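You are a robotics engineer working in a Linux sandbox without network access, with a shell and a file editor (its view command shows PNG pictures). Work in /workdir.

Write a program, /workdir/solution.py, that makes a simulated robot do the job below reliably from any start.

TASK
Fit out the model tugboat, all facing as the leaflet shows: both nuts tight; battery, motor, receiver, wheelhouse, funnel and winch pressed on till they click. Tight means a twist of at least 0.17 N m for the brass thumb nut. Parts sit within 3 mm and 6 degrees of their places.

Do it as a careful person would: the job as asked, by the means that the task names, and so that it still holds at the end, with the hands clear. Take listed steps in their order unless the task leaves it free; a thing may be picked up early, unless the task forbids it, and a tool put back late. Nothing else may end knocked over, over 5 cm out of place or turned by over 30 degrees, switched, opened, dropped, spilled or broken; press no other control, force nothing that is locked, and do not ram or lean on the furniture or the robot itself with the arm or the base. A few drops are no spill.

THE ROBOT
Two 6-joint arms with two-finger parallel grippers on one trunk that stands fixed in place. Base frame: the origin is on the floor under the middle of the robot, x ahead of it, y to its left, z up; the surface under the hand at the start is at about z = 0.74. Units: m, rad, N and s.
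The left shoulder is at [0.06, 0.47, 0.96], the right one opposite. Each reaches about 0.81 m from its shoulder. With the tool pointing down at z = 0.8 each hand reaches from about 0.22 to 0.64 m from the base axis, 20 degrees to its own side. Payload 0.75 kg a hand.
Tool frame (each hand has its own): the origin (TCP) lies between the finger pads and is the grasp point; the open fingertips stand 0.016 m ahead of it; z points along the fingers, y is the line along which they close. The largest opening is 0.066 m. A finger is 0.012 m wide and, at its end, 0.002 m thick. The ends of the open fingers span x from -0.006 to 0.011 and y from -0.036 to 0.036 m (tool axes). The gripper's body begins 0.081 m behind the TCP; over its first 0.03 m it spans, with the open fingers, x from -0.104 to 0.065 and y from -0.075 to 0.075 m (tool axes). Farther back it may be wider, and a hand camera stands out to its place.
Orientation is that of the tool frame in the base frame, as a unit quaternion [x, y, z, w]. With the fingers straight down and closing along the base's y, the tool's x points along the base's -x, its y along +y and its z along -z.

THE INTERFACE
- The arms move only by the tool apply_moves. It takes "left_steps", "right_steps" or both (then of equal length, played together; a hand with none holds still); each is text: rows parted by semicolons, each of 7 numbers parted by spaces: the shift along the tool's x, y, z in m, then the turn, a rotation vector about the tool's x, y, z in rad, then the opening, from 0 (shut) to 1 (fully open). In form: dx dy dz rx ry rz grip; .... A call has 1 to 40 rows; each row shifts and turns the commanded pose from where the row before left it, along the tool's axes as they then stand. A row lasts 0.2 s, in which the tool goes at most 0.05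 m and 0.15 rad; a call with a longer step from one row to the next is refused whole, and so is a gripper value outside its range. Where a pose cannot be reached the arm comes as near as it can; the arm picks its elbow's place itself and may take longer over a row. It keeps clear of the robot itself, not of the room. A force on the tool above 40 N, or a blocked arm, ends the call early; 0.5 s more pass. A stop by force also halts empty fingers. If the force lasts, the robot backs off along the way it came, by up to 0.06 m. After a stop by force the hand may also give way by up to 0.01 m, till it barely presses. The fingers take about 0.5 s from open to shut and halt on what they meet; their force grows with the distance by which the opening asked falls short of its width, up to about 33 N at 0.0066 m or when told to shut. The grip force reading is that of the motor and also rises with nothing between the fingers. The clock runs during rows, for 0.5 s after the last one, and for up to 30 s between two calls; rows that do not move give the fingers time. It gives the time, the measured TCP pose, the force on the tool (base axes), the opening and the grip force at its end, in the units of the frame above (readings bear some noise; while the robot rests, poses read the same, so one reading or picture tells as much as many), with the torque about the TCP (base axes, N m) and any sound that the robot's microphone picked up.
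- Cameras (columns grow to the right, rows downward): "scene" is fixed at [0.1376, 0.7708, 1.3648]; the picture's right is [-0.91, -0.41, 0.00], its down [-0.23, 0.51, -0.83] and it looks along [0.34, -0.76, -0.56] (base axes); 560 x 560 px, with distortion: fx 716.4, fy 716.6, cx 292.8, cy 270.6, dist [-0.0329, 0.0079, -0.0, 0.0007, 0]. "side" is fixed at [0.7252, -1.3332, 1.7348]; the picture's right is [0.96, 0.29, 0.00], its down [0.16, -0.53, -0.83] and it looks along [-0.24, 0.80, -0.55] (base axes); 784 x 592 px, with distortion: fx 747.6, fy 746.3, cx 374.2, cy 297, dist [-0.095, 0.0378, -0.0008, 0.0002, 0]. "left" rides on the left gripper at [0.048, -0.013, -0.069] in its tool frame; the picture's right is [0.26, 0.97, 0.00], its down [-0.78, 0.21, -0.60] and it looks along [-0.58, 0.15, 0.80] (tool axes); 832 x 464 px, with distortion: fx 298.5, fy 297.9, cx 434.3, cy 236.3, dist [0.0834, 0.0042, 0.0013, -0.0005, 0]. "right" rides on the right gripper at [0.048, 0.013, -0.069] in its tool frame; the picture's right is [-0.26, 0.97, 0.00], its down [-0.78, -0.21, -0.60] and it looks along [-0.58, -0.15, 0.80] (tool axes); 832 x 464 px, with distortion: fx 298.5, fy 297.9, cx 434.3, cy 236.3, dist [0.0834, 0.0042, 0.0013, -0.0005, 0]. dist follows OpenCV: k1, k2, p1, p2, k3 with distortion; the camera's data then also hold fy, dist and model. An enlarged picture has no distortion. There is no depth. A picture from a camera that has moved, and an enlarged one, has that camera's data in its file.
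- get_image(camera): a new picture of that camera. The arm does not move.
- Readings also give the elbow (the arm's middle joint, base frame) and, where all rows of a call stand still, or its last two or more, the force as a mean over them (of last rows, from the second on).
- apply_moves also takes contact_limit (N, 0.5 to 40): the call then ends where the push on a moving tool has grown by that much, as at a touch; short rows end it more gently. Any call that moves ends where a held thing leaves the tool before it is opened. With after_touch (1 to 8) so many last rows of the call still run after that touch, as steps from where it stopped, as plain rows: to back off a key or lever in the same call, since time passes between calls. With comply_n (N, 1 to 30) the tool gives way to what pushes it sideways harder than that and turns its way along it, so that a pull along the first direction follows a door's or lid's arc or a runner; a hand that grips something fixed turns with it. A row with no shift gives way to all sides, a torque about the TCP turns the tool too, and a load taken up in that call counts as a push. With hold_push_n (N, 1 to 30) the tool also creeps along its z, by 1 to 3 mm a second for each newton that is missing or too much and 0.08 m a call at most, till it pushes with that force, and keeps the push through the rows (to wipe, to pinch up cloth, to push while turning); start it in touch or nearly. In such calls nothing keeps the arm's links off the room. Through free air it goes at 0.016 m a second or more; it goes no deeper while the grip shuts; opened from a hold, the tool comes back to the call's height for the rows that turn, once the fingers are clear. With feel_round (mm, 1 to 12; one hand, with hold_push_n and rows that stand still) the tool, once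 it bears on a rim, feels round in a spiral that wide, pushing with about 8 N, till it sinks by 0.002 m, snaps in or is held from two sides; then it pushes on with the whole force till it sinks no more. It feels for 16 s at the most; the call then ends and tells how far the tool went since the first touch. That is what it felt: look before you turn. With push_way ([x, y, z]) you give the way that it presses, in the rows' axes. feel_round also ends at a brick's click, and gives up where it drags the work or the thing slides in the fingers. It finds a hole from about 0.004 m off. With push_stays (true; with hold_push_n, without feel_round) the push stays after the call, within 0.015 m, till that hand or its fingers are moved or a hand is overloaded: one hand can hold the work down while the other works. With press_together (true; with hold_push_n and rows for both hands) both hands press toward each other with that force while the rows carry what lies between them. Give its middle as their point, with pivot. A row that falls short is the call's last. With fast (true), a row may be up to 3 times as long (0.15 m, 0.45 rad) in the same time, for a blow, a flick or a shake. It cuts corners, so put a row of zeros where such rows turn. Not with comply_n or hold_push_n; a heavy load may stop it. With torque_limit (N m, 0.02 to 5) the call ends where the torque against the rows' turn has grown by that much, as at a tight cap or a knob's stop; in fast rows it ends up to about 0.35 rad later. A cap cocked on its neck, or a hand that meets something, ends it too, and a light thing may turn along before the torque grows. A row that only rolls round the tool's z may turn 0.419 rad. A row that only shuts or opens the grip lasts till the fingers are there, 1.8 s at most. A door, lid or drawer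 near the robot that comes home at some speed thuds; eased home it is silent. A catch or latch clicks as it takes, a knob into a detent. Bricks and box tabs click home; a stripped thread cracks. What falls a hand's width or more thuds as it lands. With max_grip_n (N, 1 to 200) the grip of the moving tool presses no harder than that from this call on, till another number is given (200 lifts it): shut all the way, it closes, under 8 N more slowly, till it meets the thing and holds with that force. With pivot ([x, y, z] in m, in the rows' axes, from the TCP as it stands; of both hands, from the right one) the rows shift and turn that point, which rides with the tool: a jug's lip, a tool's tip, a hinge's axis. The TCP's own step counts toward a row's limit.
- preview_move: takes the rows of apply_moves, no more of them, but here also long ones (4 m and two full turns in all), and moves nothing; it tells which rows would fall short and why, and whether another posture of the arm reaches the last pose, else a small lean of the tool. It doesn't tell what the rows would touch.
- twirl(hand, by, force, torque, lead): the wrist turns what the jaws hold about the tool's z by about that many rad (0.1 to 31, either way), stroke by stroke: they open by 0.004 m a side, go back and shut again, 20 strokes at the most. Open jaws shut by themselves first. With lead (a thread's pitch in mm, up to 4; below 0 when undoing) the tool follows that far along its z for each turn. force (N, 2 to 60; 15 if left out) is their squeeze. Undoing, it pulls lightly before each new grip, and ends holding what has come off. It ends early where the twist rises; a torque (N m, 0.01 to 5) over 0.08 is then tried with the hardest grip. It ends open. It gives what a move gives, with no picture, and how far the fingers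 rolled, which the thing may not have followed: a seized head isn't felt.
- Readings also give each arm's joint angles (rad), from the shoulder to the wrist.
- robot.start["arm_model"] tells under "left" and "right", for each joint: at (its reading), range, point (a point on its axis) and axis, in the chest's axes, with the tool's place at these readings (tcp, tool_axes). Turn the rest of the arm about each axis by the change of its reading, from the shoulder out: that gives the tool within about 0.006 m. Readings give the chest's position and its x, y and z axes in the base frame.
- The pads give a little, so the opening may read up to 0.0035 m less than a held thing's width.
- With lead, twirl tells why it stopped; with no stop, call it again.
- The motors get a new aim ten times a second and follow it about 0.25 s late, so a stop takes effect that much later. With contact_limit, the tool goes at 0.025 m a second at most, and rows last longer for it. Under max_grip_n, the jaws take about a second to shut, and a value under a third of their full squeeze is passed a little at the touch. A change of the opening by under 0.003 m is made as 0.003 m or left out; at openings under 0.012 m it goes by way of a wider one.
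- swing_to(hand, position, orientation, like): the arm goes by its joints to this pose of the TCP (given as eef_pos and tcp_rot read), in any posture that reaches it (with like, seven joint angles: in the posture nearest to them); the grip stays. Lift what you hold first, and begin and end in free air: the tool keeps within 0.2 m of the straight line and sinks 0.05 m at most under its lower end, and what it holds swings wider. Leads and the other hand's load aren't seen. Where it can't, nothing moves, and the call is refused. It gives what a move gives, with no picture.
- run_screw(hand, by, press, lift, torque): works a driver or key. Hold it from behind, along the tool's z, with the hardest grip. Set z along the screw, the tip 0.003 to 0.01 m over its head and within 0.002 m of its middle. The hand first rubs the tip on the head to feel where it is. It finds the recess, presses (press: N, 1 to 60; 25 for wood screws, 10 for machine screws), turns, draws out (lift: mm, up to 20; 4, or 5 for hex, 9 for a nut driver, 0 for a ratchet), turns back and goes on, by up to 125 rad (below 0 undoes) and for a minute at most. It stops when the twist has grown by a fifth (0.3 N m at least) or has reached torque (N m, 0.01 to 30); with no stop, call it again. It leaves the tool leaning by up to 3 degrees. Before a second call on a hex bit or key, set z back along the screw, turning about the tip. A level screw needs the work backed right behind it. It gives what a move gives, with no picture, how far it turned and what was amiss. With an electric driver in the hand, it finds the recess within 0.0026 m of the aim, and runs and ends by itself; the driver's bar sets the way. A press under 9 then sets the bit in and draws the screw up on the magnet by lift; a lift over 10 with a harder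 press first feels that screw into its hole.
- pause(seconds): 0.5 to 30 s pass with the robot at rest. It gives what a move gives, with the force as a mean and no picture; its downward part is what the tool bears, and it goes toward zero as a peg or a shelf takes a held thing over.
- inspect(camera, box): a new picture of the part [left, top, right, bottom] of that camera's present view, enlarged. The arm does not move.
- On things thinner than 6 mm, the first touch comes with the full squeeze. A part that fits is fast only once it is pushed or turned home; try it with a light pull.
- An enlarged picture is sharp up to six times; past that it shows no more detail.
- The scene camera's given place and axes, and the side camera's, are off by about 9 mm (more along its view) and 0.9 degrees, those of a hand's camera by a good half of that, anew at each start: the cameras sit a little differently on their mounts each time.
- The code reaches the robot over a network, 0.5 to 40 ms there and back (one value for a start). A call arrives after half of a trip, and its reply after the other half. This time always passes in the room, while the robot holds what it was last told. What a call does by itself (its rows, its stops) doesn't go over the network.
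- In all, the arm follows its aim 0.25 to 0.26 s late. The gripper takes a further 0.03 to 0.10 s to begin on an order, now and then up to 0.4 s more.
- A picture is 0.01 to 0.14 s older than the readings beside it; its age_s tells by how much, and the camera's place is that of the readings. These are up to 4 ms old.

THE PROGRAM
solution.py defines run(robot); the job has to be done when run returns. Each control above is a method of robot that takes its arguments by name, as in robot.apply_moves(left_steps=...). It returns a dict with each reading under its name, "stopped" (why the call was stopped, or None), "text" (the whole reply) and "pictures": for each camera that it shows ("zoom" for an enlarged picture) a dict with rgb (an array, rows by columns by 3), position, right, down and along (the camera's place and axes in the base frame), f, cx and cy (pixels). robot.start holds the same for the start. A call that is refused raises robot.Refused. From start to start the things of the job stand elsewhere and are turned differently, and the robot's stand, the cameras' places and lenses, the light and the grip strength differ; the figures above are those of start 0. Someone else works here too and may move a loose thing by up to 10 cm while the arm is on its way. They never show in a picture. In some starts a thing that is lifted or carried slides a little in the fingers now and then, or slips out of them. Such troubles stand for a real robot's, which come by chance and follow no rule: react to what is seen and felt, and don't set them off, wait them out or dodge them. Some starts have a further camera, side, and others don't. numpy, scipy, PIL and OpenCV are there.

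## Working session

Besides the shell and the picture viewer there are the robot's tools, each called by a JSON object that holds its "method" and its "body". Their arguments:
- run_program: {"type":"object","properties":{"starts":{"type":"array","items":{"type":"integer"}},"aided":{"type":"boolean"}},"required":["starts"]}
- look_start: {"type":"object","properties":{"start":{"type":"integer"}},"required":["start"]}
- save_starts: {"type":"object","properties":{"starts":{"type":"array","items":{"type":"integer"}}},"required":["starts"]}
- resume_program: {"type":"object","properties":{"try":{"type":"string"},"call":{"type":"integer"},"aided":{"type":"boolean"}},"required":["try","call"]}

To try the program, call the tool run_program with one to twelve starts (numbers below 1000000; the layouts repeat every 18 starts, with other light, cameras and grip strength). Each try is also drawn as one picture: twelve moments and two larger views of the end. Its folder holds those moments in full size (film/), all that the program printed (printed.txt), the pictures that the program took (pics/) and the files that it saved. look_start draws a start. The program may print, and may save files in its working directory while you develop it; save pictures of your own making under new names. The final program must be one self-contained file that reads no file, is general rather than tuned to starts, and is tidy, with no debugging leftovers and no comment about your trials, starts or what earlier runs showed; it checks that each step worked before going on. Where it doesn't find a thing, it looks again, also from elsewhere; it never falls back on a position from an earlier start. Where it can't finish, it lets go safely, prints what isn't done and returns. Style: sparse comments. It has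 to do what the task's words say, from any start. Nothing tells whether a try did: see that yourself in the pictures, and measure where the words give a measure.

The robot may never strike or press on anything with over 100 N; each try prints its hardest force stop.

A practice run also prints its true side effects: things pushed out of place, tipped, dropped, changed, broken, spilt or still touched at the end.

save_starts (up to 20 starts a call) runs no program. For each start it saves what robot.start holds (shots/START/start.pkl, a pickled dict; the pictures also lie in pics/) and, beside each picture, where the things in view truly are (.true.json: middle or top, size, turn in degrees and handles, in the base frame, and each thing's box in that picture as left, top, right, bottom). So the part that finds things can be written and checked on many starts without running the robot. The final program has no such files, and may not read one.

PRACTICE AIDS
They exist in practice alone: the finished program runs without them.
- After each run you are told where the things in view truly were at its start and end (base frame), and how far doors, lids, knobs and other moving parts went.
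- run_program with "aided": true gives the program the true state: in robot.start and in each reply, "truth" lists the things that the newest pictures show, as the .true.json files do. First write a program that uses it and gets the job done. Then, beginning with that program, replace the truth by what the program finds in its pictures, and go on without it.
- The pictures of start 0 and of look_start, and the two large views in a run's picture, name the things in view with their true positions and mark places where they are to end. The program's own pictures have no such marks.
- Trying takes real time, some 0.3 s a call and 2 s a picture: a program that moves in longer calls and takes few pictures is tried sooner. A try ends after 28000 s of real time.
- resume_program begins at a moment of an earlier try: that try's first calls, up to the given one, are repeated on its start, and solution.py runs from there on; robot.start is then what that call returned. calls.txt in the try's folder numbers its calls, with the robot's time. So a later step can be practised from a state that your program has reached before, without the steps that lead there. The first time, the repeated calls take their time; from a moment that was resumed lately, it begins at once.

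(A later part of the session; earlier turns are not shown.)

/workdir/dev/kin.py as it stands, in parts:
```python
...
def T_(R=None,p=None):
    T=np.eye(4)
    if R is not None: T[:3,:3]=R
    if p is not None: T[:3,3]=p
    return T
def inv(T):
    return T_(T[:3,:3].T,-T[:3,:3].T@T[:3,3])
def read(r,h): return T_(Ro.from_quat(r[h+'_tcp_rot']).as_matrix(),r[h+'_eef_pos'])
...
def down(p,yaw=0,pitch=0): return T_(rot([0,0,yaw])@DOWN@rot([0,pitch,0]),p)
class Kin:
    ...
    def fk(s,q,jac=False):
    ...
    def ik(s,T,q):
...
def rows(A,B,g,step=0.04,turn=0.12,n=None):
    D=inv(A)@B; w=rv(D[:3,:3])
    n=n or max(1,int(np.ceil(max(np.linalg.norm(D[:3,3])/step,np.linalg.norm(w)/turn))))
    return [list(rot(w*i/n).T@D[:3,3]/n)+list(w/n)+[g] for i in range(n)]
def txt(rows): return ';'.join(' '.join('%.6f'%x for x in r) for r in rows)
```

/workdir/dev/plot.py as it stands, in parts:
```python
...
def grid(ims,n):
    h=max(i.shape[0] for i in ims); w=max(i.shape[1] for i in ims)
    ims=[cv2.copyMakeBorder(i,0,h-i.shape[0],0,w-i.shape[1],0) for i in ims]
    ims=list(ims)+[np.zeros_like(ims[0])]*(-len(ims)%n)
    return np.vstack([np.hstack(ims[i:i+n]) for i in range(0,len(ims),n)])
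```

View /workdir/v/a.png

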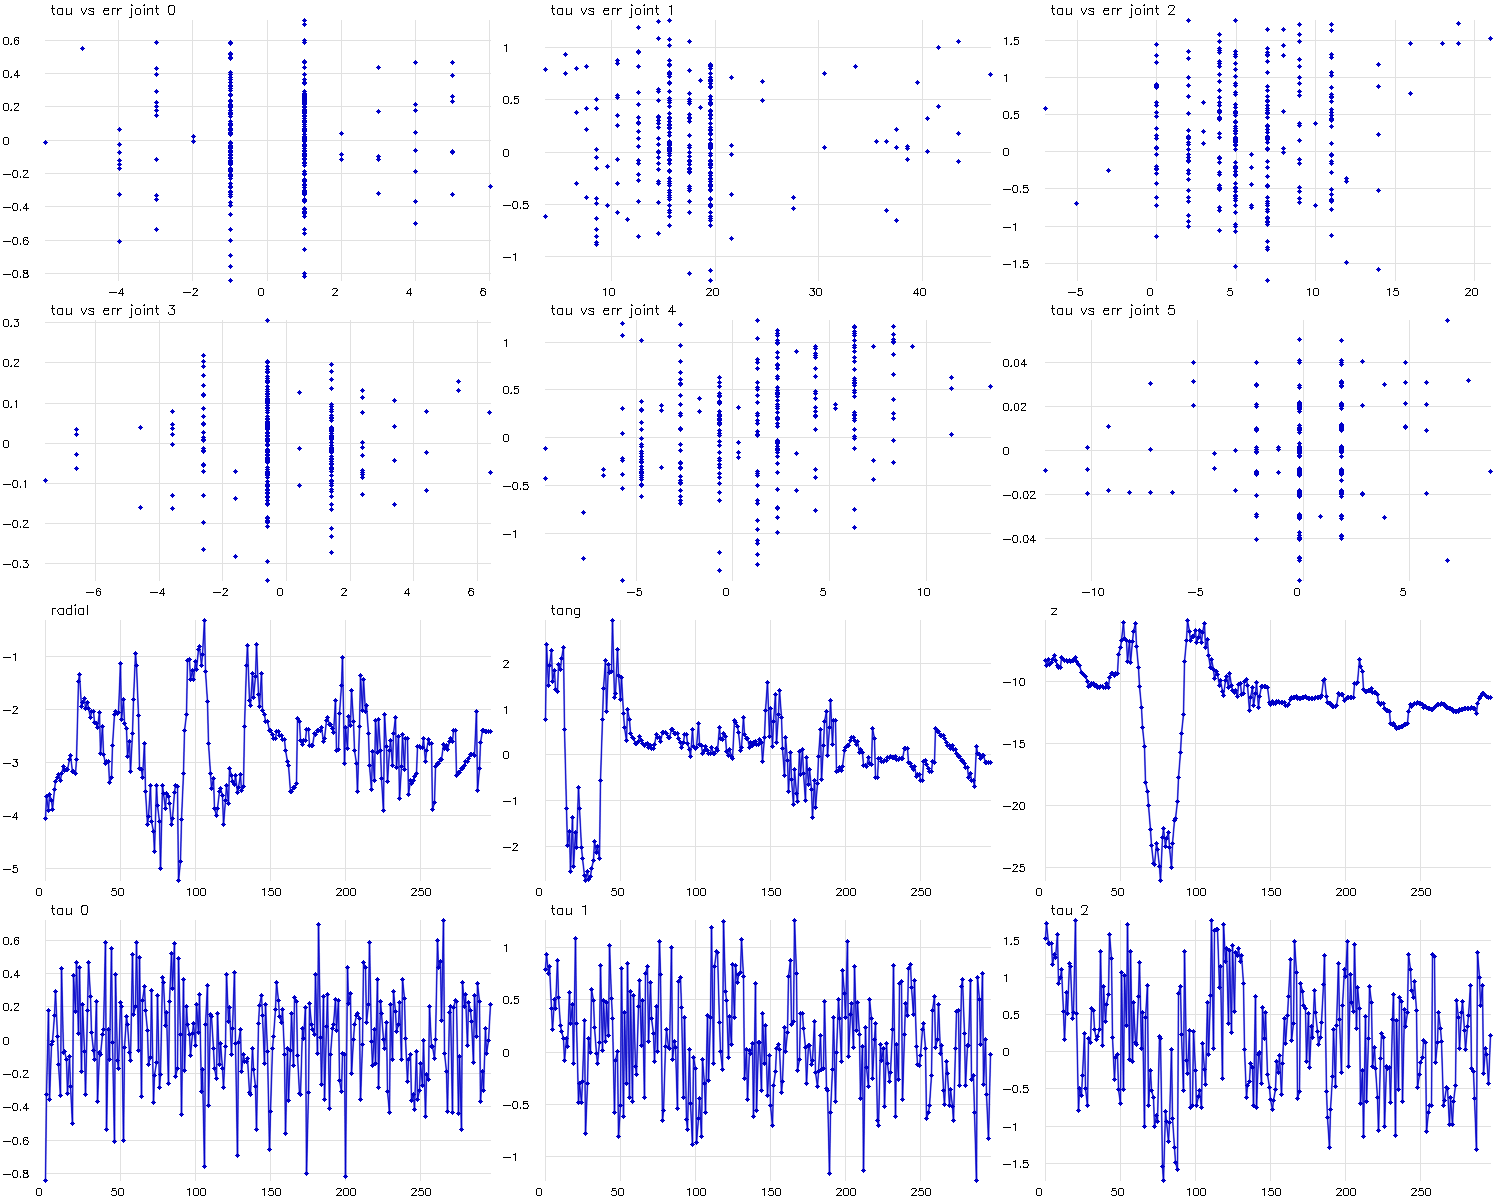

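```bash
cd /workdir; cat > dev/cap.py <<'E'
from kin import *
import pickle,json
def camT(p):
    R=np.array([p['right'],p['down'],p['along']]).T
    return T_(Ro.from_matrix(R).as_matrix(),p['position'])
class Hand:
    def __init__(s,robot,h):
        s.r=robot;s.h=h;s.K=Kin(robot.start,h); s.X=inv(read(robot.start,h))@camT(robot.start['pictures'][h])
        s.C=read(robot.start,h); s.q=s.K.q0.copy(); s.g=1; s.last=robot.start
        s.swing(s.C)
    def swing(s,C):
        s.last=s.r.swing_to(hand=s.h,position=list(C[:3,3]),orientation=list(Ro.from_matrix(C[:3,:3]).as_quat())); s.C=C
    def solve(s,T):
        q=s.K.q0.copy(); sh=s.K.pt[1]; sg=1 if s.h=='right' else -1
        q[0]=sg*np.arctan2(*(T[:2,3]-sh[:2])[::-1])
        yaw=np.arctan2(-T[0,1],T[1,1]); q[5]=(q[0]-sg*yaw+np.pi)%(2*np.pi)-np.pi
        q=s.K.ik(T,q); q[5]=(q[5]+np.pi)%(2*np.pi)-np.pi
        ok=np.abs(s.K.fk(q)-T).max()<1e-4 and (q>s.K.rng[:,0]+.05).all() and (q<s.K.rng[:,1]-.05).all() and q[2]>0.4
        return q if ok else None
    def go(s,T,g=None,**k):
        if g is not None: s.g=g
        q=s.solve(T)
        if q is None: print('unreachable',T[:3,3]); return None
        n=1
        while True:
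            Ts=[s.C]+[s.K.fk(s.q+(q-s.q)*(i+1)/n) for i in range(n)]
            R=[rows(a,b,s.g,0.049,0.145) for a,b in zip(Ts,Ts[1:])]
            if all(len(x)==1 for x in R[1:]) and (n>1 or len(R[0])==1): break
            n+=1
        R=sum(R,[])+[[0]*6+[s.g]]*2
        for i in range(0,len(R),40):
            s.last=s.r.apply_moves(**{s.h+'_steps':txt(R[i:i+40])},**k)
            if s.last['stopped']: print('STOP',s.last['stopped'])
        s.C=T;s.q=q
        return s.last
    def view(s,P,d,yaw,pitch):
        R=down([0,0,0],np.radians(yaw),np.radians(pitch))[:3,:3]
        c=np.array(P)-d*R@s.X[:3,2]
        return T_(R,c-R@s.X[:3,3])
def zoombox(z,c=(434,236)):
    w,h=832/z/2,464/z/2
    return [int(round(v)) for v in (c[0]-w,c[1]-h,c[0]+w,c[1]+h)]
E
cat > solution.py <<'E'
import sys; sys.path.insert(0,'/workdir/dev')
from cap import *
def run(robot):
    L=Hand(robot,'left'); R=Hand(robot,'right'); log=[]
    tr={}
    for t in robot.start['truth']: tr.setdefault(t['name'].split()[-1],t)
    print(list(tr))
    R.go(down([0.3,-0.3,1.0]))
    def shot(H,name,P,d,yaw,pitch,zs):
        T=H.view(P,d,yaw,pitch)
        if T[2,3]<0.865 and name in('hull','deck'): print('low',name,yaw,pitch,T[2,3]); return
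        r=H.go(T)
        if r is None: return
        r=dict(r); r.pop('pictures')
        for z in zs:
            p=robot.get_image(camera=H.h)['pictures'][H.h] if z==1 else robot.inspect(camera=H.h,box=zoombox(z))['pictures']['zoom']
            log.append(dict(name=name,hand=H.h,P=P,yaw=yaw,pitch=pitch,z=z,pic=p,r=r,C=T))
    for name,z0,d in(('hull',0.79,0.20),('deck',0.755,0.23)):
        t=tr[name]; a=np.radians(t['yaw']); ax=np.array([np.cos(a),np.sin(a),0])
        for yaw,pitch,xs in((0,35,(-.11,-.04,.04,.11)),(0,0,(.11,.04,-.04,-.11)),(-90,0,(-.11,-.04,.04,.11)),(-90,25,(.11,.04,-.04,-.11)),(90,10,(-.11,-.04,.04))):
            for x in xs:
                P=np.array(t['centre'])+ax*x; P[2]=z0
                shot(L,name,P,d,yaw,pitch,(1,2.6))
    pickle.dump(log,open('log.pkl','wb'))
E
```

```text
(no output)
```

{"method": "run_program", "body": {"starts": [8], "aided": true}}

```text
start 8: the program ran to its end; ended at 68 s after 108 calls; force stops 0; side effects: none; picture: runs/005_start8/film.png
truly, at the start (base frame, m): open tugboat hull middle [0.476, 0.198, 0.788], turned -97.0 degrees; green tugboat deck middle [0.314, 0.127, 0.754], turned -88.0 degrees; blue rudder servo middle [0.34, -0.093, 0.754], turned 9.0 degrees; ballast bar middle [0.455, 0.001, 0.748], turned 14.0 degrees; ballast bar middle [0.35, -0.176, 0.748], turned 59.0 degrees; yellow battery pack middle [0.55, 0.413, 0.754], turned -42.0 degrees; drive motor middle [0.611, 0.062, 0.755], turned 175.0 degrees; red radio receiver middle [0.362, 0.418, 0.748], turned 43.0 degrees; brass thumb nut middle [0.435, -0.104, 0.748], turned -127.0 degrees; brass thumb nut middle [0.59, -0.18, 0.748], turned -145.0 degrees; white wheelhouse middle [0.294, 0.348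, 0.762], turned 66.0 degrees; orange funnel middle [0.62, -0.02, 0.761], turned -111.0 degrees; towing winch middle [0.445, -0.049, 0.753], turned -57.0 degrees; capstan drum middle [0.443, -0.29, 0.778], turned -90.0 degrees; planked capstan base middle [0.453, -0.45, 0.798], turned -90.0 degrees; brass crown nut middle [0.313, -0.48, 0.748], turned 90.0 degrees
truly, at the end (base frame, m): open tugboat hull middle [0.476, 0.198, 0.788], turned -97.0 degrees; green tugboat deck middle [0.314, 0.127, 0.754], turned -88.0 degrees; blue rudder servo middle [0.34, -0.093, 0.754], turned 9.0 degrees; ballast bar middle [0.455, 0.001, 0.748], turned 14.0 degrees; ballast bar middle [0.35, -0.176, 0.748], turned 59.0 degrees; yellow battery pack middle [0.55, 0.413, 0.754], turned -42.0 degrees; drive motor middle [0.611, 0.062, 0.755], turned 175.0 degrees; red radio receiver middle [0.362, 0.418, 0.748], turned 43.0 degrees; brass thumb nut middle [0.435, -0.104, 0.748], turned -127.0 degrees; brass thumb nut middle [0.59, -0.18, 0.748], turned -145.0 degrees; white wheelhouse middle [0.294, 0.348, 0.762], turned 66.0 degrees; orange funnel middle [0.62, -0.02, 0.761], turned -111.0 degrees; towing winch middle [0.445, -0.049, 0.753], turned -57.0 degrees; capstan drum middle [0.443, -0.29, 0.778], turned -90.0 degrees; brass crown nut middle [0.313, -0.48, 0.748], turned 90.0 degrees; planked capstan base middle [0.453, -0.45, 0.798], turned -90.0 degrees
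['hull', 'deck', 'servo', 'bar', 'pack', 'motor', 'receiver', 'nut', 'wheelhouse', 'funnel', 'winch', 'drum', 'base']
unreachable [0.46845567 0.14082697 0.90311085]
unreachable [0.45992482 0.07134874 0.90311085]
unreachable [ 0.31480617 -0.00498332  0.89775709]
```

```bash
cd /workdir; cat > a2.py <<'E'
import sys; sys.path.insert(0,'dev')
from plot import *; import pickle
log=pickle.load(open(sys.argv[1],'rb'))
sel=eval(sys.argv[2]); sc=float(sys.argv[3]) if len(sys.argv)>3 else 1; n=int(sys.argv[4]) if len(sys.argv)>4 else 2
ims=[]
for i in sel:
    l=log[i]; im=cv2.resize(l['pic']['rgb'][:,:,::-1].copy(),None,fx=sc,fy=sc,interpolation=cv2.INTER_AREA)
    cv2.putText(im,f"{i} {l['name']} {l['yaw']:.0f} {l['pitch']}",(5,15),0,0.5,(0,255,0)); ims.append(im)
print(len(log))
cv2.imwrite('v/a.png',grid(ims,n))
E
python3 a2.py runs/005_start8/log.pkl "[1,3,5,7,2,10,18,20]"
```

```text
70
```

View /workdir/v/a.png

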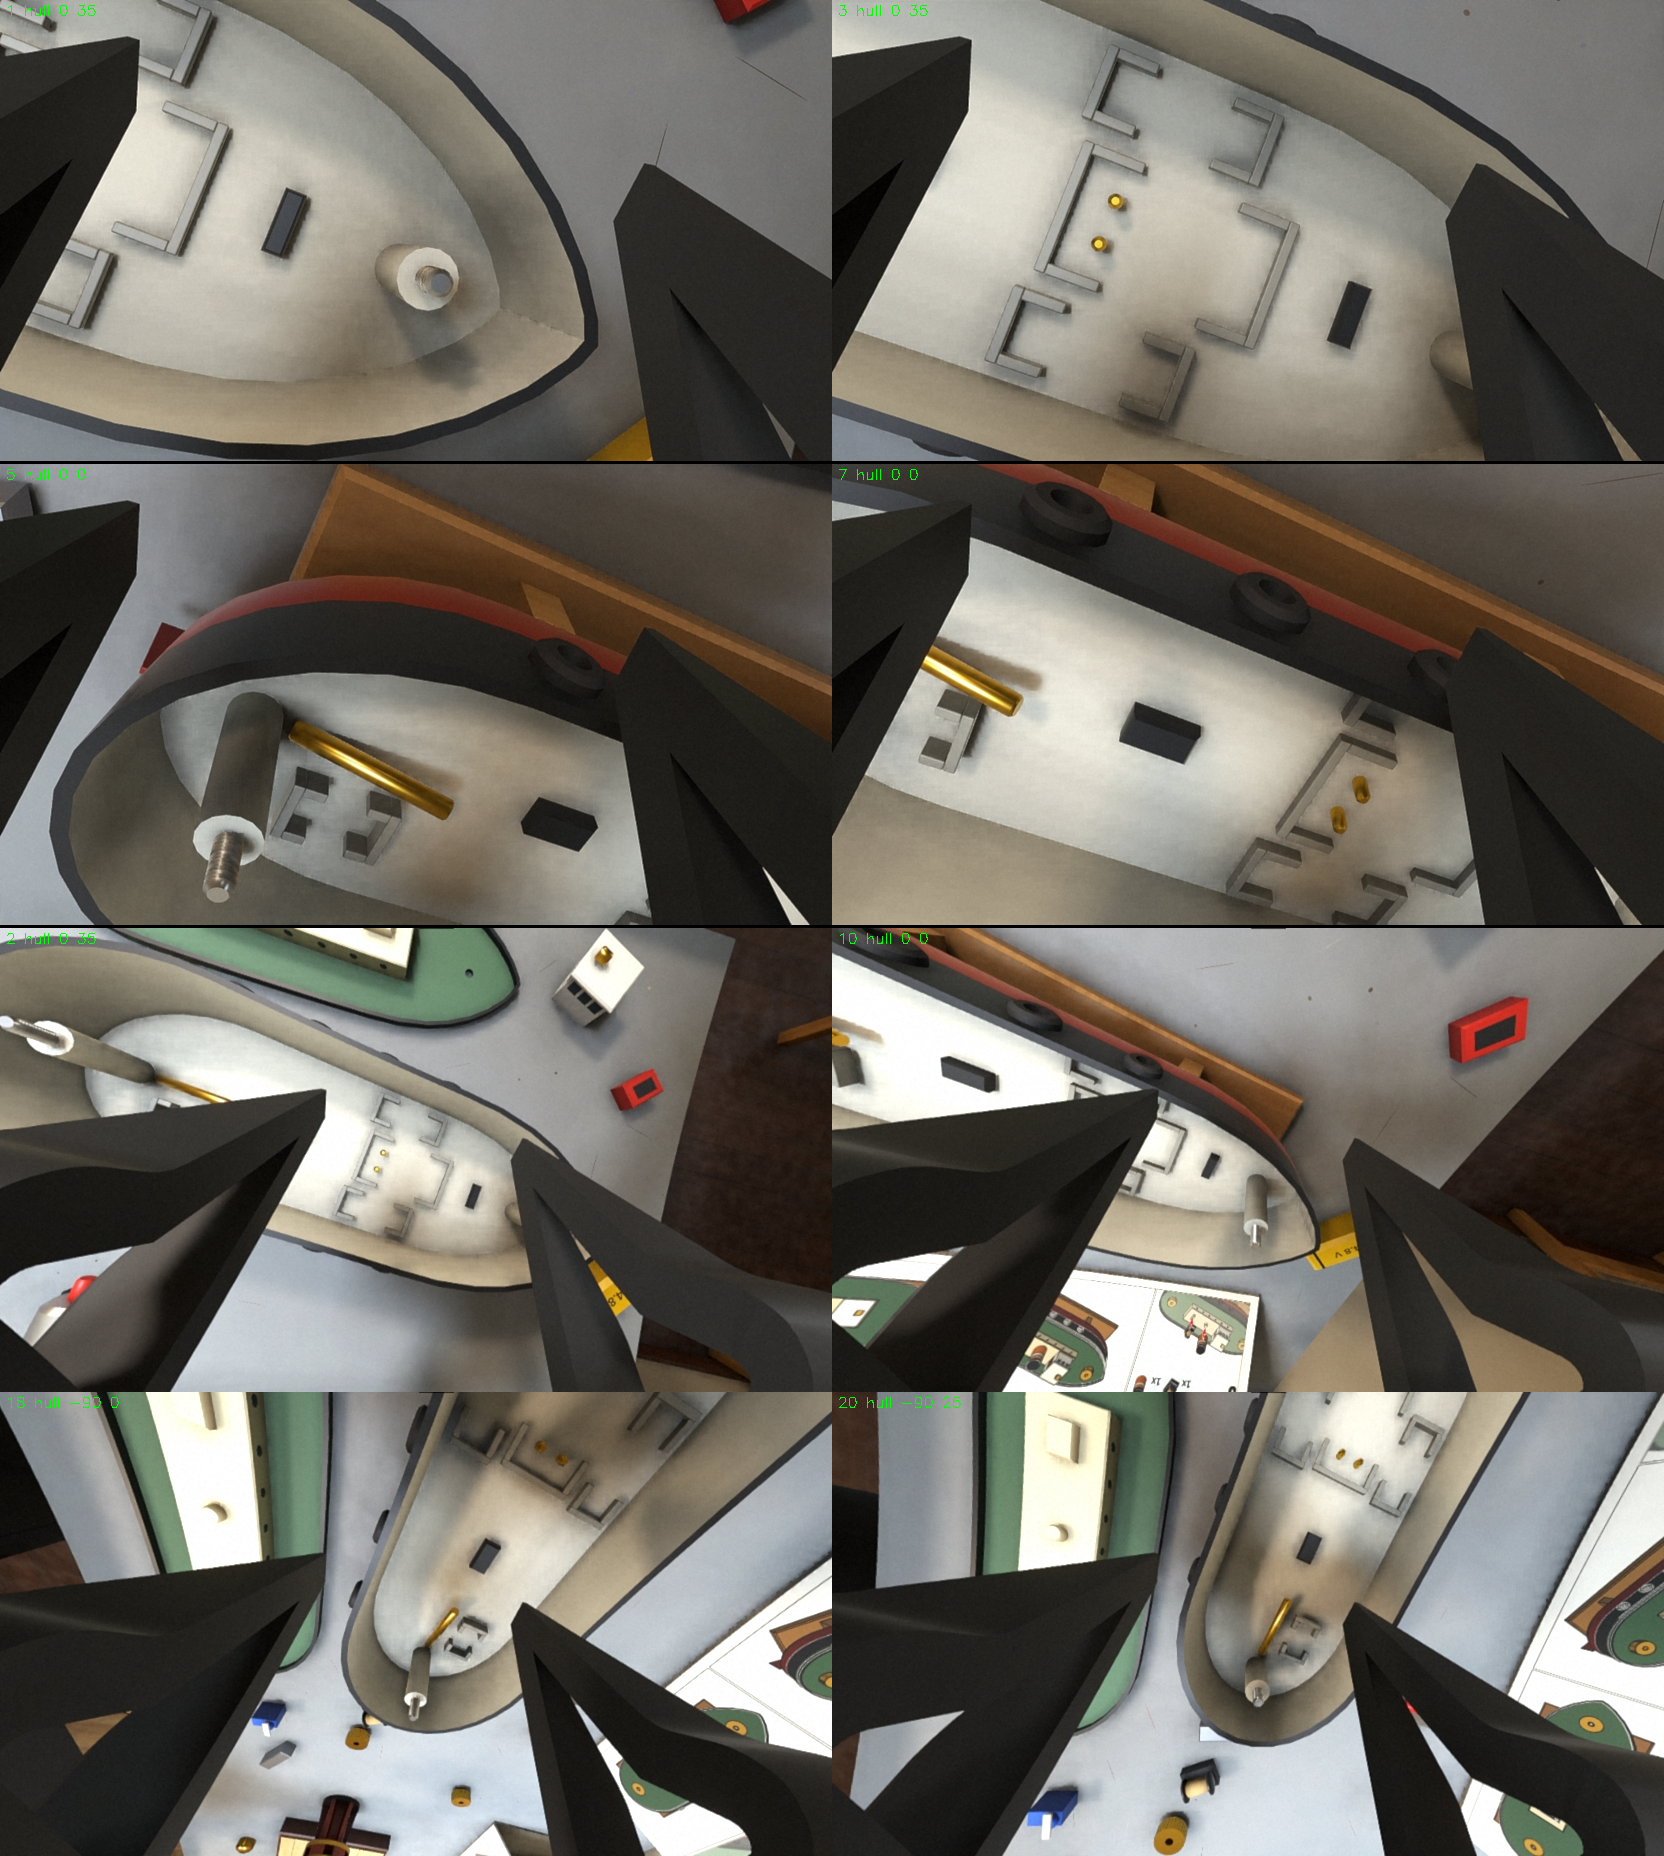

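```bash
cd /workdir; cat > dev/sfm.py <<'E'
import cv2,pickle,numpy as np
from kin import *
from cap import camT
def undist(p,uv):
    uv=np.asarray(uv,np.float64).reshape(-1,2)
    K=np.array([[p['f'],0,p['cx']],[0,p.get('fy',p['f']),p['cy']],[0,0,1]])
    return cv2.undistortPoints(uv[:,None],K,np.array(p.get('dist',np.zeros(5)),float))[:,0]
def project(p,T,P):
    X=(np.asarray(P)-T[:3,3])@T[:3,:3]; z=np.maximum(X[...,2],1e-4); x=X[...,0]/z;y=X[...,1]/z
    if 'dist' in p:
        k1,k2,p1,p2,k3=p['dist']; r=np.minimum(x*x+y*y,9); g=1+r*(k1+r*(k2+r*k3))
        x,y=x*g+2*p1*x*y+p2*(r+2*x*x),y*g+p1*(r+2*y*y)+2*p2*x*y
    return np.stack([x*p['f']+p['cx'],y*p.get('fy',p['f'])+p['cy']],-1)
def tri(Ts,ns):
    A=np.zeros((3,3));b=np.zeros(3)
    for T,n in zip(Ts,ns):
        d=T[:3,:3]@np.r_[n,1]; d/=np.linalg.norm(d); M=np.eye(3)-np.outer(d,d); A+=M;b+=M@T[:3,3]
    return np.linalg.solve(A,b)
E
cat > a3.py <<'E'
import sys; sys.path.insert(0,'dev')
from sfm import *; from plot import *
log=pickle.load(open('runs/005_start8/log.pkl','rb'))
for i,l in enumerate(log):
    if l['z']==1: print(i,l['name'],l['yaw'],l['pitch'],np.round(l['P'],3),end=' | ')
print({k:v for k,v in log[1]['pic'].items() if k!='rgb'})
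# consistency of zoom against full picture
l,z=log[2]['pic'],log[3]['pic']
u,v=np.meshgrid(np.arange(832),np.arange(z['rgb'].shape[0]))
X=np.stack([(u-z['cx'])/z['f'],(v-z['cy'])/z['f'],np.ones(u.shape)],-1)
m=project(l,np.eye(4),X).astype(np.float32)
a=cv2.remap(l['rgb'],m[...,0],m[...,1],cv2.INTER_CUBIC)
g=lambda i:cv2.GaussianBlur(cv2.cvtColor(i,cv2.COLOR_RGB2GRAY).astype(np.float32),(0,0),2)
W=np.eye(2,3,dtype=np.float32)
print(cv2.findTransformECC(g(a),g(z['rgb']),W,cv2.MOTION_AFFINE))
E
python3 a3.py;python3 a2.py runs/005_start8/log.pkl "[13,17,19,21,23,35,37,39]"
```

```text
0 hull 0 35 [0.489 0.307 0.79 ] | 2 hull 0 35 [0.481 0.238 0.79 ] | 4 hull 0 0 [0.463 0.089 0.79 ] | 6 hull 0 0 [0.471 0.158 0.79 ] | 8 hull 0 0 [0.481 0.238 0.79 ] | 10 hull 0 0 [0.489 0.307 0.79 ] | 12 hull -90 0 [0.489 0.307 0.79 ] | 14 hull -90 0 [0.481 0.238 0.79 ] | 16 hull -90 0 [0.471 0.158 0.79 ] | 18 hull -90 0 [0.463 0.089 0.79 ] | 20 hull -90 25 [0.463 0.089 0.79 ] | 22 hull -90 25 [0.471 0.158 0.79 ] | 24 hull -90 25 [0.481 0.238 0.79 ] | 26 hull -90 25 [0.489 0.307 0.79 ] | 28 hull 90 10 [0.489 0.307 0.79 ] | 30 hull 90 10 [0.481 0.238 0.79 ] | 32 hull 90 10 [0.471 0.158 0.79 ] | 34 deck 0 35 [0.31  0.237 0.755] | 36 deck 0 35 [0.313 0.167 0.755] | 38 deck 0 35 [0.315 0.087 0.755] | 40 deck 0 0 [0.318 0.017 0.755] | 42 deck 0 0 [0.315 0.087 0.755] | 44 deck 0 0 [0.313 0.167 0.755] | 46 deck 0 0 [0.31  0.237 0.755] | 48 deck -90 0 [0.31  0.237 0.755] | 50 deck -90 0 [0.313 0.167 0.755] | 52 deck -90 0 [0.315 0.087 0.755] | 54 deck -90 0 [0.318 0.017 0.755] | 56 deck -90 25 [0.318 0.017 0.755] | 58 deck -90 25 [0.315 0.087 0.755] | 60 deck -90 25 [0.313 0.167 0.755] | 62 deck -90 25 [0.31  0.237 0.755] | 64 deck 90 10 [0.31  0.237 0.755] | 66 deck 90 10 [0.313 0.167 0.755] | 68 deck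 90 10 [0.315 0.087 0.755] | {'position': array([0.4864, 0.2785, 0.9806]), 'right': array([-0.211 ,  0.9637,  0.1635]), 'down': array([0.9774, 0.2084, 0.0331]), 'along': array([-0.0021,  0.1668, -0.986 ]), 'f': 777.0, 'cx': 416.3, 'cy': 231.3, 'age_s': 0.022}
(0.995291170726044, array([[ 9.9923277e-01, -2.9478746e-04,  9.7143316e-01],
       [-2.9541255e-04,  1.0006642e+00,  5.2635974e-01]], dtype=float32))
70
```

View /workdir/v/a.png

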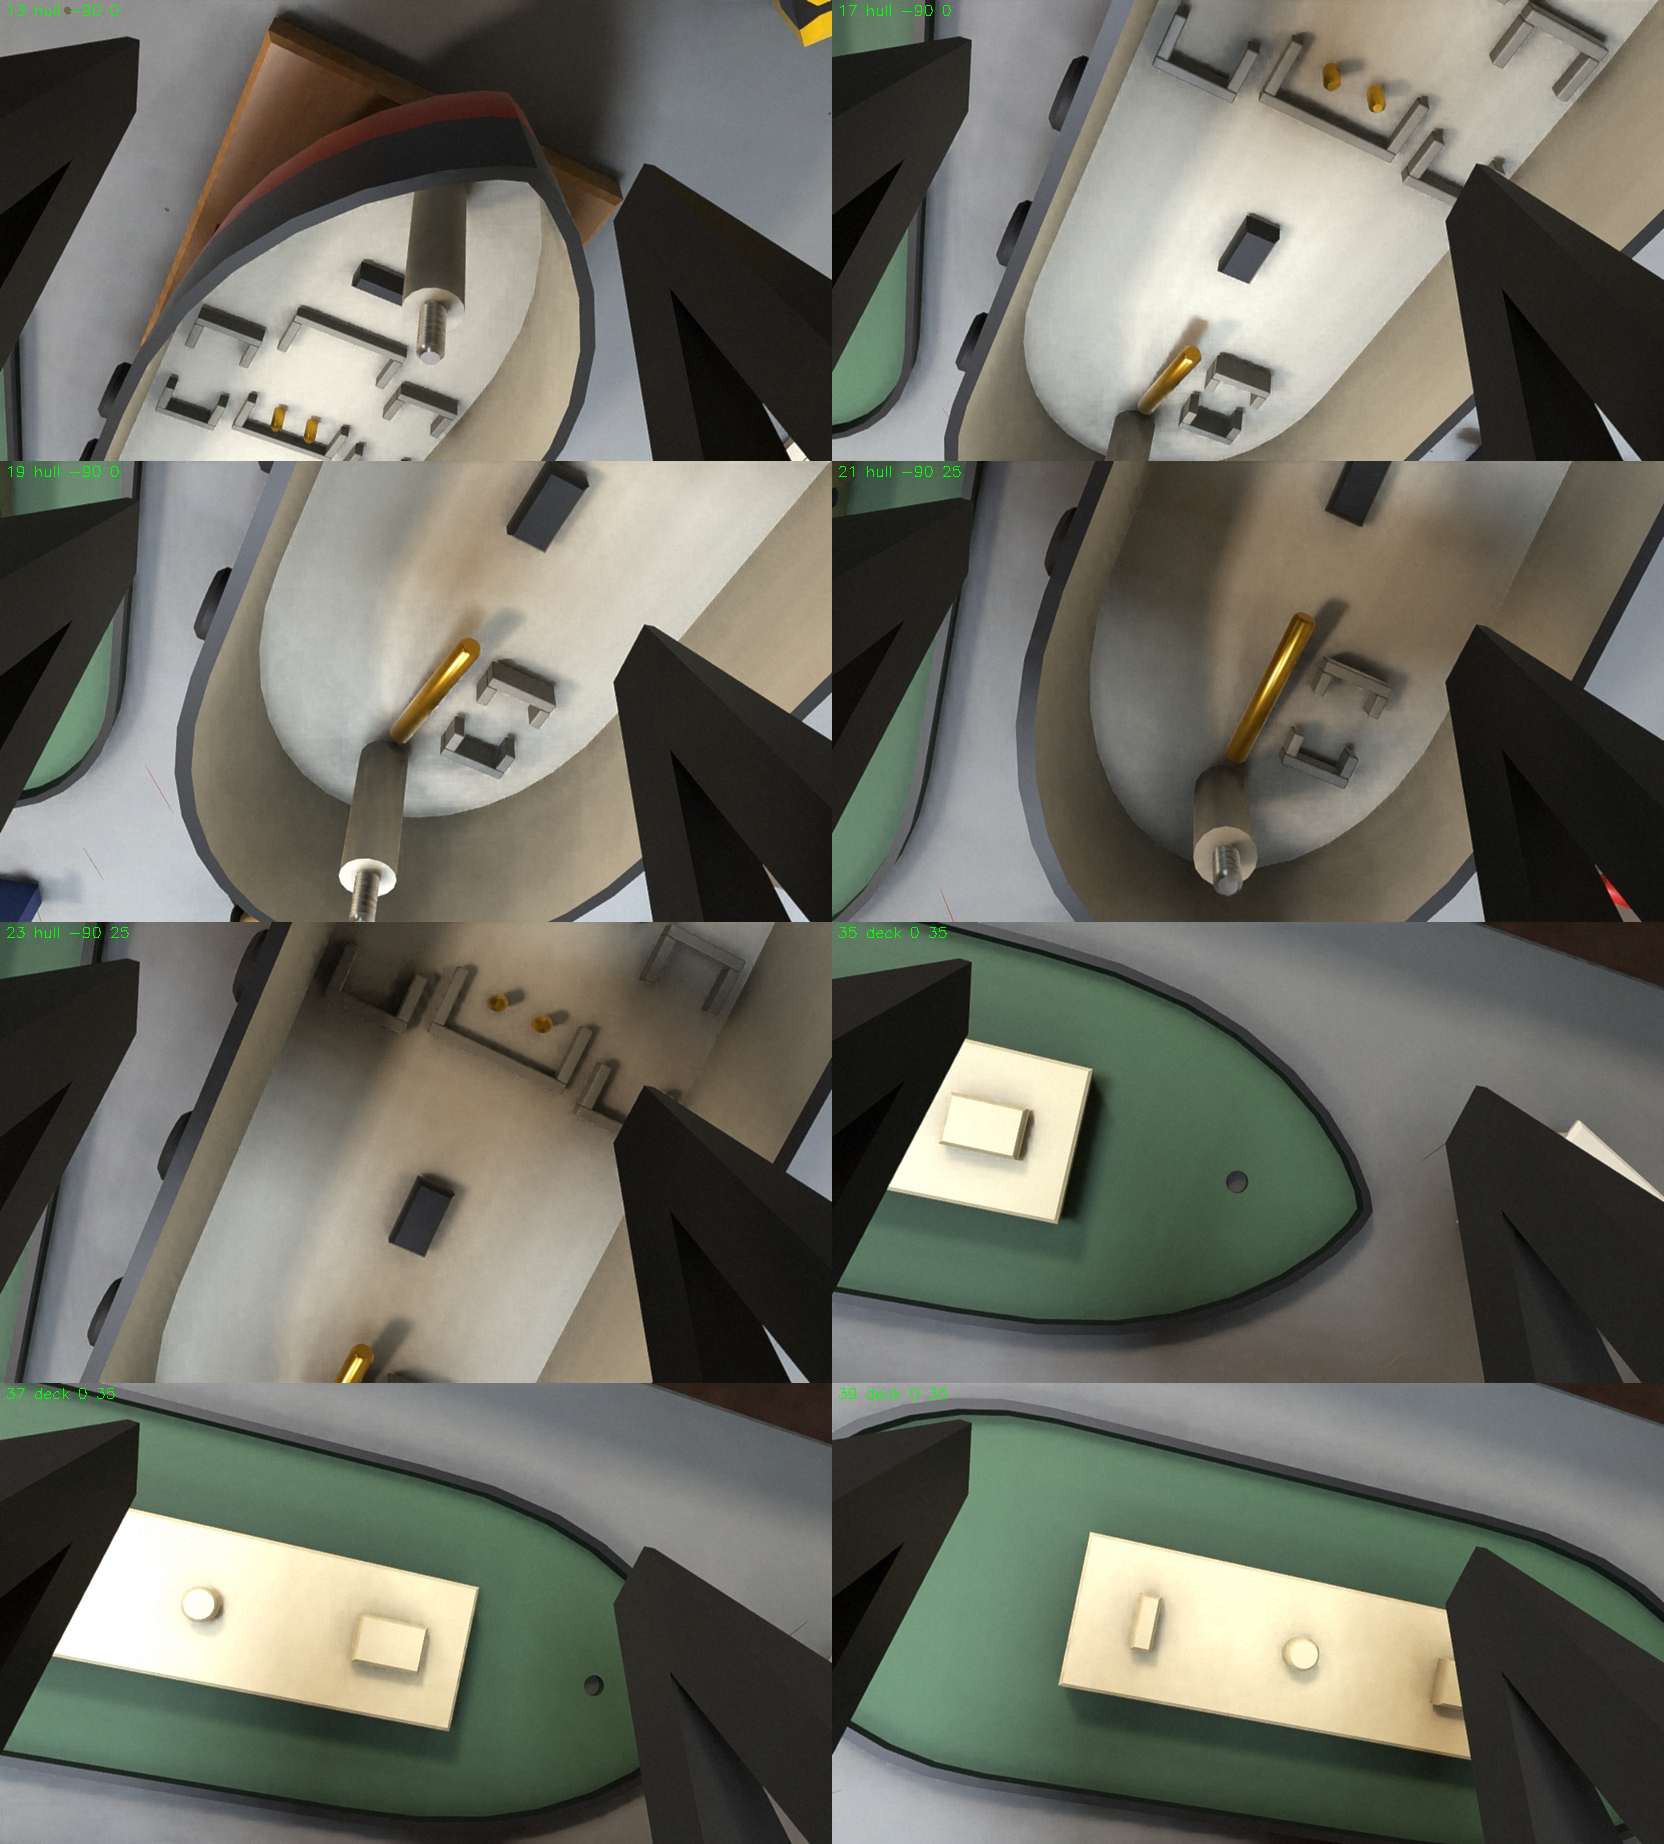

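```bash
cd /workdir; cat > a3.py <<'E'
import sys; sys.path.insert(0,'dev')
from sfm import *; from plot import *
from scipy.optimize import least_squares
log=pickle.load(open('runs/005_start8/log.pkl','rb'))
obs={
1:dict(fs=(440,282),fp=(428,279),k1=(288,189),k2=(306,194),k3=(281,256),k4=(263,250),bf1=(229,127),bf2=(179,255),tipo=(597,343),tipi=(584,340),tipf=(498,309),lf1=(113,251),lf2=(81,328),nf2=(181,82),nf1=(211,9)),
3:dict(p1=(283,201),p2=(267,244),ba1=(256,141),ba2=(203,270),bf1=(466,224),bf2=(423,348),k1=(518,282),k2=(539,286),k3=(519,348),k4=(496,342),na1=(276,45),na2=(251,116),nf1=(450,115),nf2=(428,186),la1=(183,285),la2=(153,362),lf1=(361,349),lf2=(339,421),bae=(313,169),nae=(331,66)),
5:dict(as_=(218,430),ap=(228,378),m1=(521,354),m2=(586,372),m3=(579,387),sa1=(298,319),sa2=(270,374),sf2=(376,401),sf1=(401,346)),
7:dict(p1=(529,333),p2=(506,362),ba1=(510,277),ba2=(444,368),la1=(425,380),m1=(297,254),m2=(367,277),m3=(358,299),m4=(288,276),sf2=(119,310),sf1=(150,251)),
13:dict(fs=(429,356),fp=(433,308),tipo=(534,166),tipi=(528,183),p1=(277,425),p2=(310,437),bf1=(296,315),bf2=(406,356),nf1=(202,314),nf2=(265,338),lf1=(399,392),lf2=(457,415)),
17:dict(p1=(499,84),p2=(546,107),ba1=(427,97),ba2=(560,161),na1=(321,64),na2=(401,103),la1=(570,178),m1=(415,226),m2=(447,240),m3=(417,282),m4=(386,268),sa1=(347,420),sa2=(400,446),sf1=(384,367),sf2=(439,391)),
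19:dict(ap=(367,418),m1=(545,21),m2=(587,38),m3=(545,90),m4=(507,72),sa1=(441,287),sa2=(505,317),sf1=(487,214),sf2=(554,243)),
21:dict(as_=(395,425),ap=(393,393),m3=(530,65),m4=(494,51),sa1=(450,297),sa2=(514,327),sf1=(492,200),sf2=(559,229)),
23:dict(p1=(497,81),p2=(541,104),ba1=(427,106),ba2=(565,170),m1=(417,261),m2=(452,277),m3=(425,334),m4=(389,318)),
}
# corner names of the motor key differ between the two groups of views
for i in (5,7):
    o=obs[i]; new={}
    for a,b in dict(m1='m4',m2='m1',m3='m2',m4='m3').items():
        if a in o: new[b]=o.pop(a)
    o.update(new)
obs[5].pop('m4')
H=T_(rot([0,0,np.radians(-97)]),[0.476,0.198,0.74])
ids=list(obs); T0={i:inv(H)@camT(log[i]['pic']) for i in ids}
names=sorted({n for o in obs.values() for n in o if sum(n in o2 for o2 in obs.values())>1})
P0=np.array([tri([T0[i] for i in ids if n in obs[i]],[undist(log[i]['pic'],obs[i][n])[0] for i in ids if n in obs[i]]) for n in names])
def unpack(x):
    Ts={i:T_(rot(x[6*k:6*k+3])@T0[i][:3,:3],T0[i][:3,3]+x[6*k+3:6*k+6]) for k,i in enumerate(ids)}
    return Ts,x[6*len(ids):].reshape(-1,3)
def res(x):
    Ts,P=unpack(x); r=[]
    for i in ids:
        for n,uv in obs[i].items():
            if n in names: r+=list(project(log[i]['pic'],Ts[i],P[names.index(n)])-uv)
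    g=lambda n:P[names.index(n)]
    pri=x[:6*len(ids)].reshape(-1,6)/[.05,.05,.05,.01,.01,.01]
    c=[g('fs')[1],g('as_')[1],g('fs')[2]-0.096,g('as_')[2]-0.096,g('fs')[0]+g('as_')[0],g('p1')[2]-g('p2')[2],g('nf1')[2]-g('lf2')[2],g('tipo')[0]+0.1635,g('na1')[2]-g('la1')[2]]
    return np.r_[r,pri.ravel(),np.array(c)/0.0005]
s=least_squares(res,np.r_[np.zeros(6*len(ids)),P0.ravel()],loss='soft_l1',x_scale=0.01)
Ts,P=unpack(s.x)
print(np.median(np.abs(s.fun)))
for n,p in zip(names,P): print(n,np.round(p*1e3,1),end='; ')
for k,i in enumerate(ids): print(i,np.round(np.degrees(s.x[6*k:6*k+3]),1),np.round(s.x[6*k+3:6*k+6]*1e3,1))
pickle.dump(Ts,open('v/Ts.pkl','wb'))
E
python3 a3.py
```

```text
0.40586978097883275
ap [121.2   0.3  81.3]; as_ [ 1.21e+02 -1.00e-01  9.59e+01]; ba1 [ -6.  -16.9  45.8]; ba2 [-6.1 18.5 45.6]; bf1 [-65.3 -17.7  46.1]; bf2 [-66.6  17.4  45.7]; fp [-121.1    0.    82.1]; fs [-1.21e+02  1.00e-01  9.61e+01]; k1 [-85.3  -8.5  44.8]; k2 [-90.   -9.1  48.4]; k3 [-90.2   8.1  50.3]; k4 [-85.4   8.8  45.1]; la1 [-2.9 23.5 45.6]; lf1 [-51.2  22.8  46.2]; lf2 [-52.2  42.8  46.9]; m1 [27.8 -3.5 46.5]; m2 [27.7  5.9 45.1]; m3 [43.9  6.3 43. ]; m4 [44.  -3.5 44. ]; na1 [ -1.8 -41.5  45.5]; na2 [ -2.8 -22.   47.9]; nf1 [-50.1 -42.9  46.7]; nf2 [-51.2 -23.   47. ]; p1 [-17.8  -5.2  49.9]; p2 [-17.8   6.4  49.8]; sa1 [106.5  12.4  42.2]; sa2 [107.6  31.9  43.4]; sf1 [78.1 11.3 43.7]; sf2 [78.3 30.4 44.6]; tipi [-160.    -0.4   81.9]; tipo [-163.4   -1.1   81.1]; 1 [-2.3 -0.3  3.4] [-7.   3.   8.7]
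3 [-1.3  2.5  2.8] [-1.8  0.2  7.4]
5 [-2.4 -0.9  0.9] [-20.5  -3.6   7.9]
7 [-0.9  3.8  5. ] [ 1.8 -0.2 -1.7]
13 [-2.7 -4.1  5.9] [-11.3  -1.7   0.3]
17 [-1.8  0.2  5.2] [-5.   0.6  2.4]
19 [-0.6 -1.6  4.5] [-16.4  -2.3  -2. ]
21 [-0.2 -2.5  3.1] [-23.5   0.6   1.3]
23 [-3.1  0.2  4.6] [-10.5   9.9   1.2]
```

```bash
cd /workdir; cat >> dev/sfm.py <<'E'
def rect(p,T,z,x0,x1,y0,y1,s,gridmm=10,axes=(0,1,2)):
    xs=np.arange(x0,x1,1/s); ys=np.arange(y1,y0,-1/s)
    X,Y=np.meshgrid(xs,ys); P=np.zeros(X.shape+(3,)); P[...,axes[0]]=X;P[...,axes[1]]=Y;P[...,axes[2]]=z
    m=project(p,T,P/1000).astype(np.float32)
    im=cv2.remap(p['rgb'][:,:,::-1].copy(),m[...,0],m[...,1],cv2.INTER_CUBIC)
    if gridmm:
        for x in np.arange(np.ceil(x0/gridmm)*gridmm,x1,gridmm):
            u=int(round((x-x0)*s)); cv2.putText(im,'%g'%x,(u-8,10),0,0.33,(0,255,255))
            for y in np.arange(np.ceil(y0/gridmm)*gridmm,y1,gridmm):
                v=int(round((y1-y)*s)); cv2.drawMarker(im,(u,v),(0,0,255),cv2.MARKER_CROSS,4)
        for y in np.arange(np.ceil(y0/gridmm)*gridmm,y1,gridmm): cv2.putText(im,'%g'%y,(0,int(round((y1-y)*s))+3),0,0.33,(0,255,255))
    return im
E
cat > a4.py <<'E'
import sys; sys.path.insert(0,'dev')
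from sfm import *; from plot import *
log=pickle.load(open('runs/005_start8/log.pkl','rb')); Ts=pickle.load(open('v/Ts.pkl','rb'))
a=rect(log[2]['pic'],Ts[3],82,-175,175,-70,70,4.6)
b=rect(log[1]['pic'],Ts[1],82,-170,-35,-65,65,6)
c=rect(log[21]['pic'],Ts[21],82,35,170,-65,65,6)
bc=np.hstack([b,c])
cv2.imwrite('v/a.png',np.vstack([cv2.copyMakeBorder(a,0,0,0,bc.shape[1]-a.shape[1],0),bc]))
E
python3 a4.py
```

```text
(no output)
```

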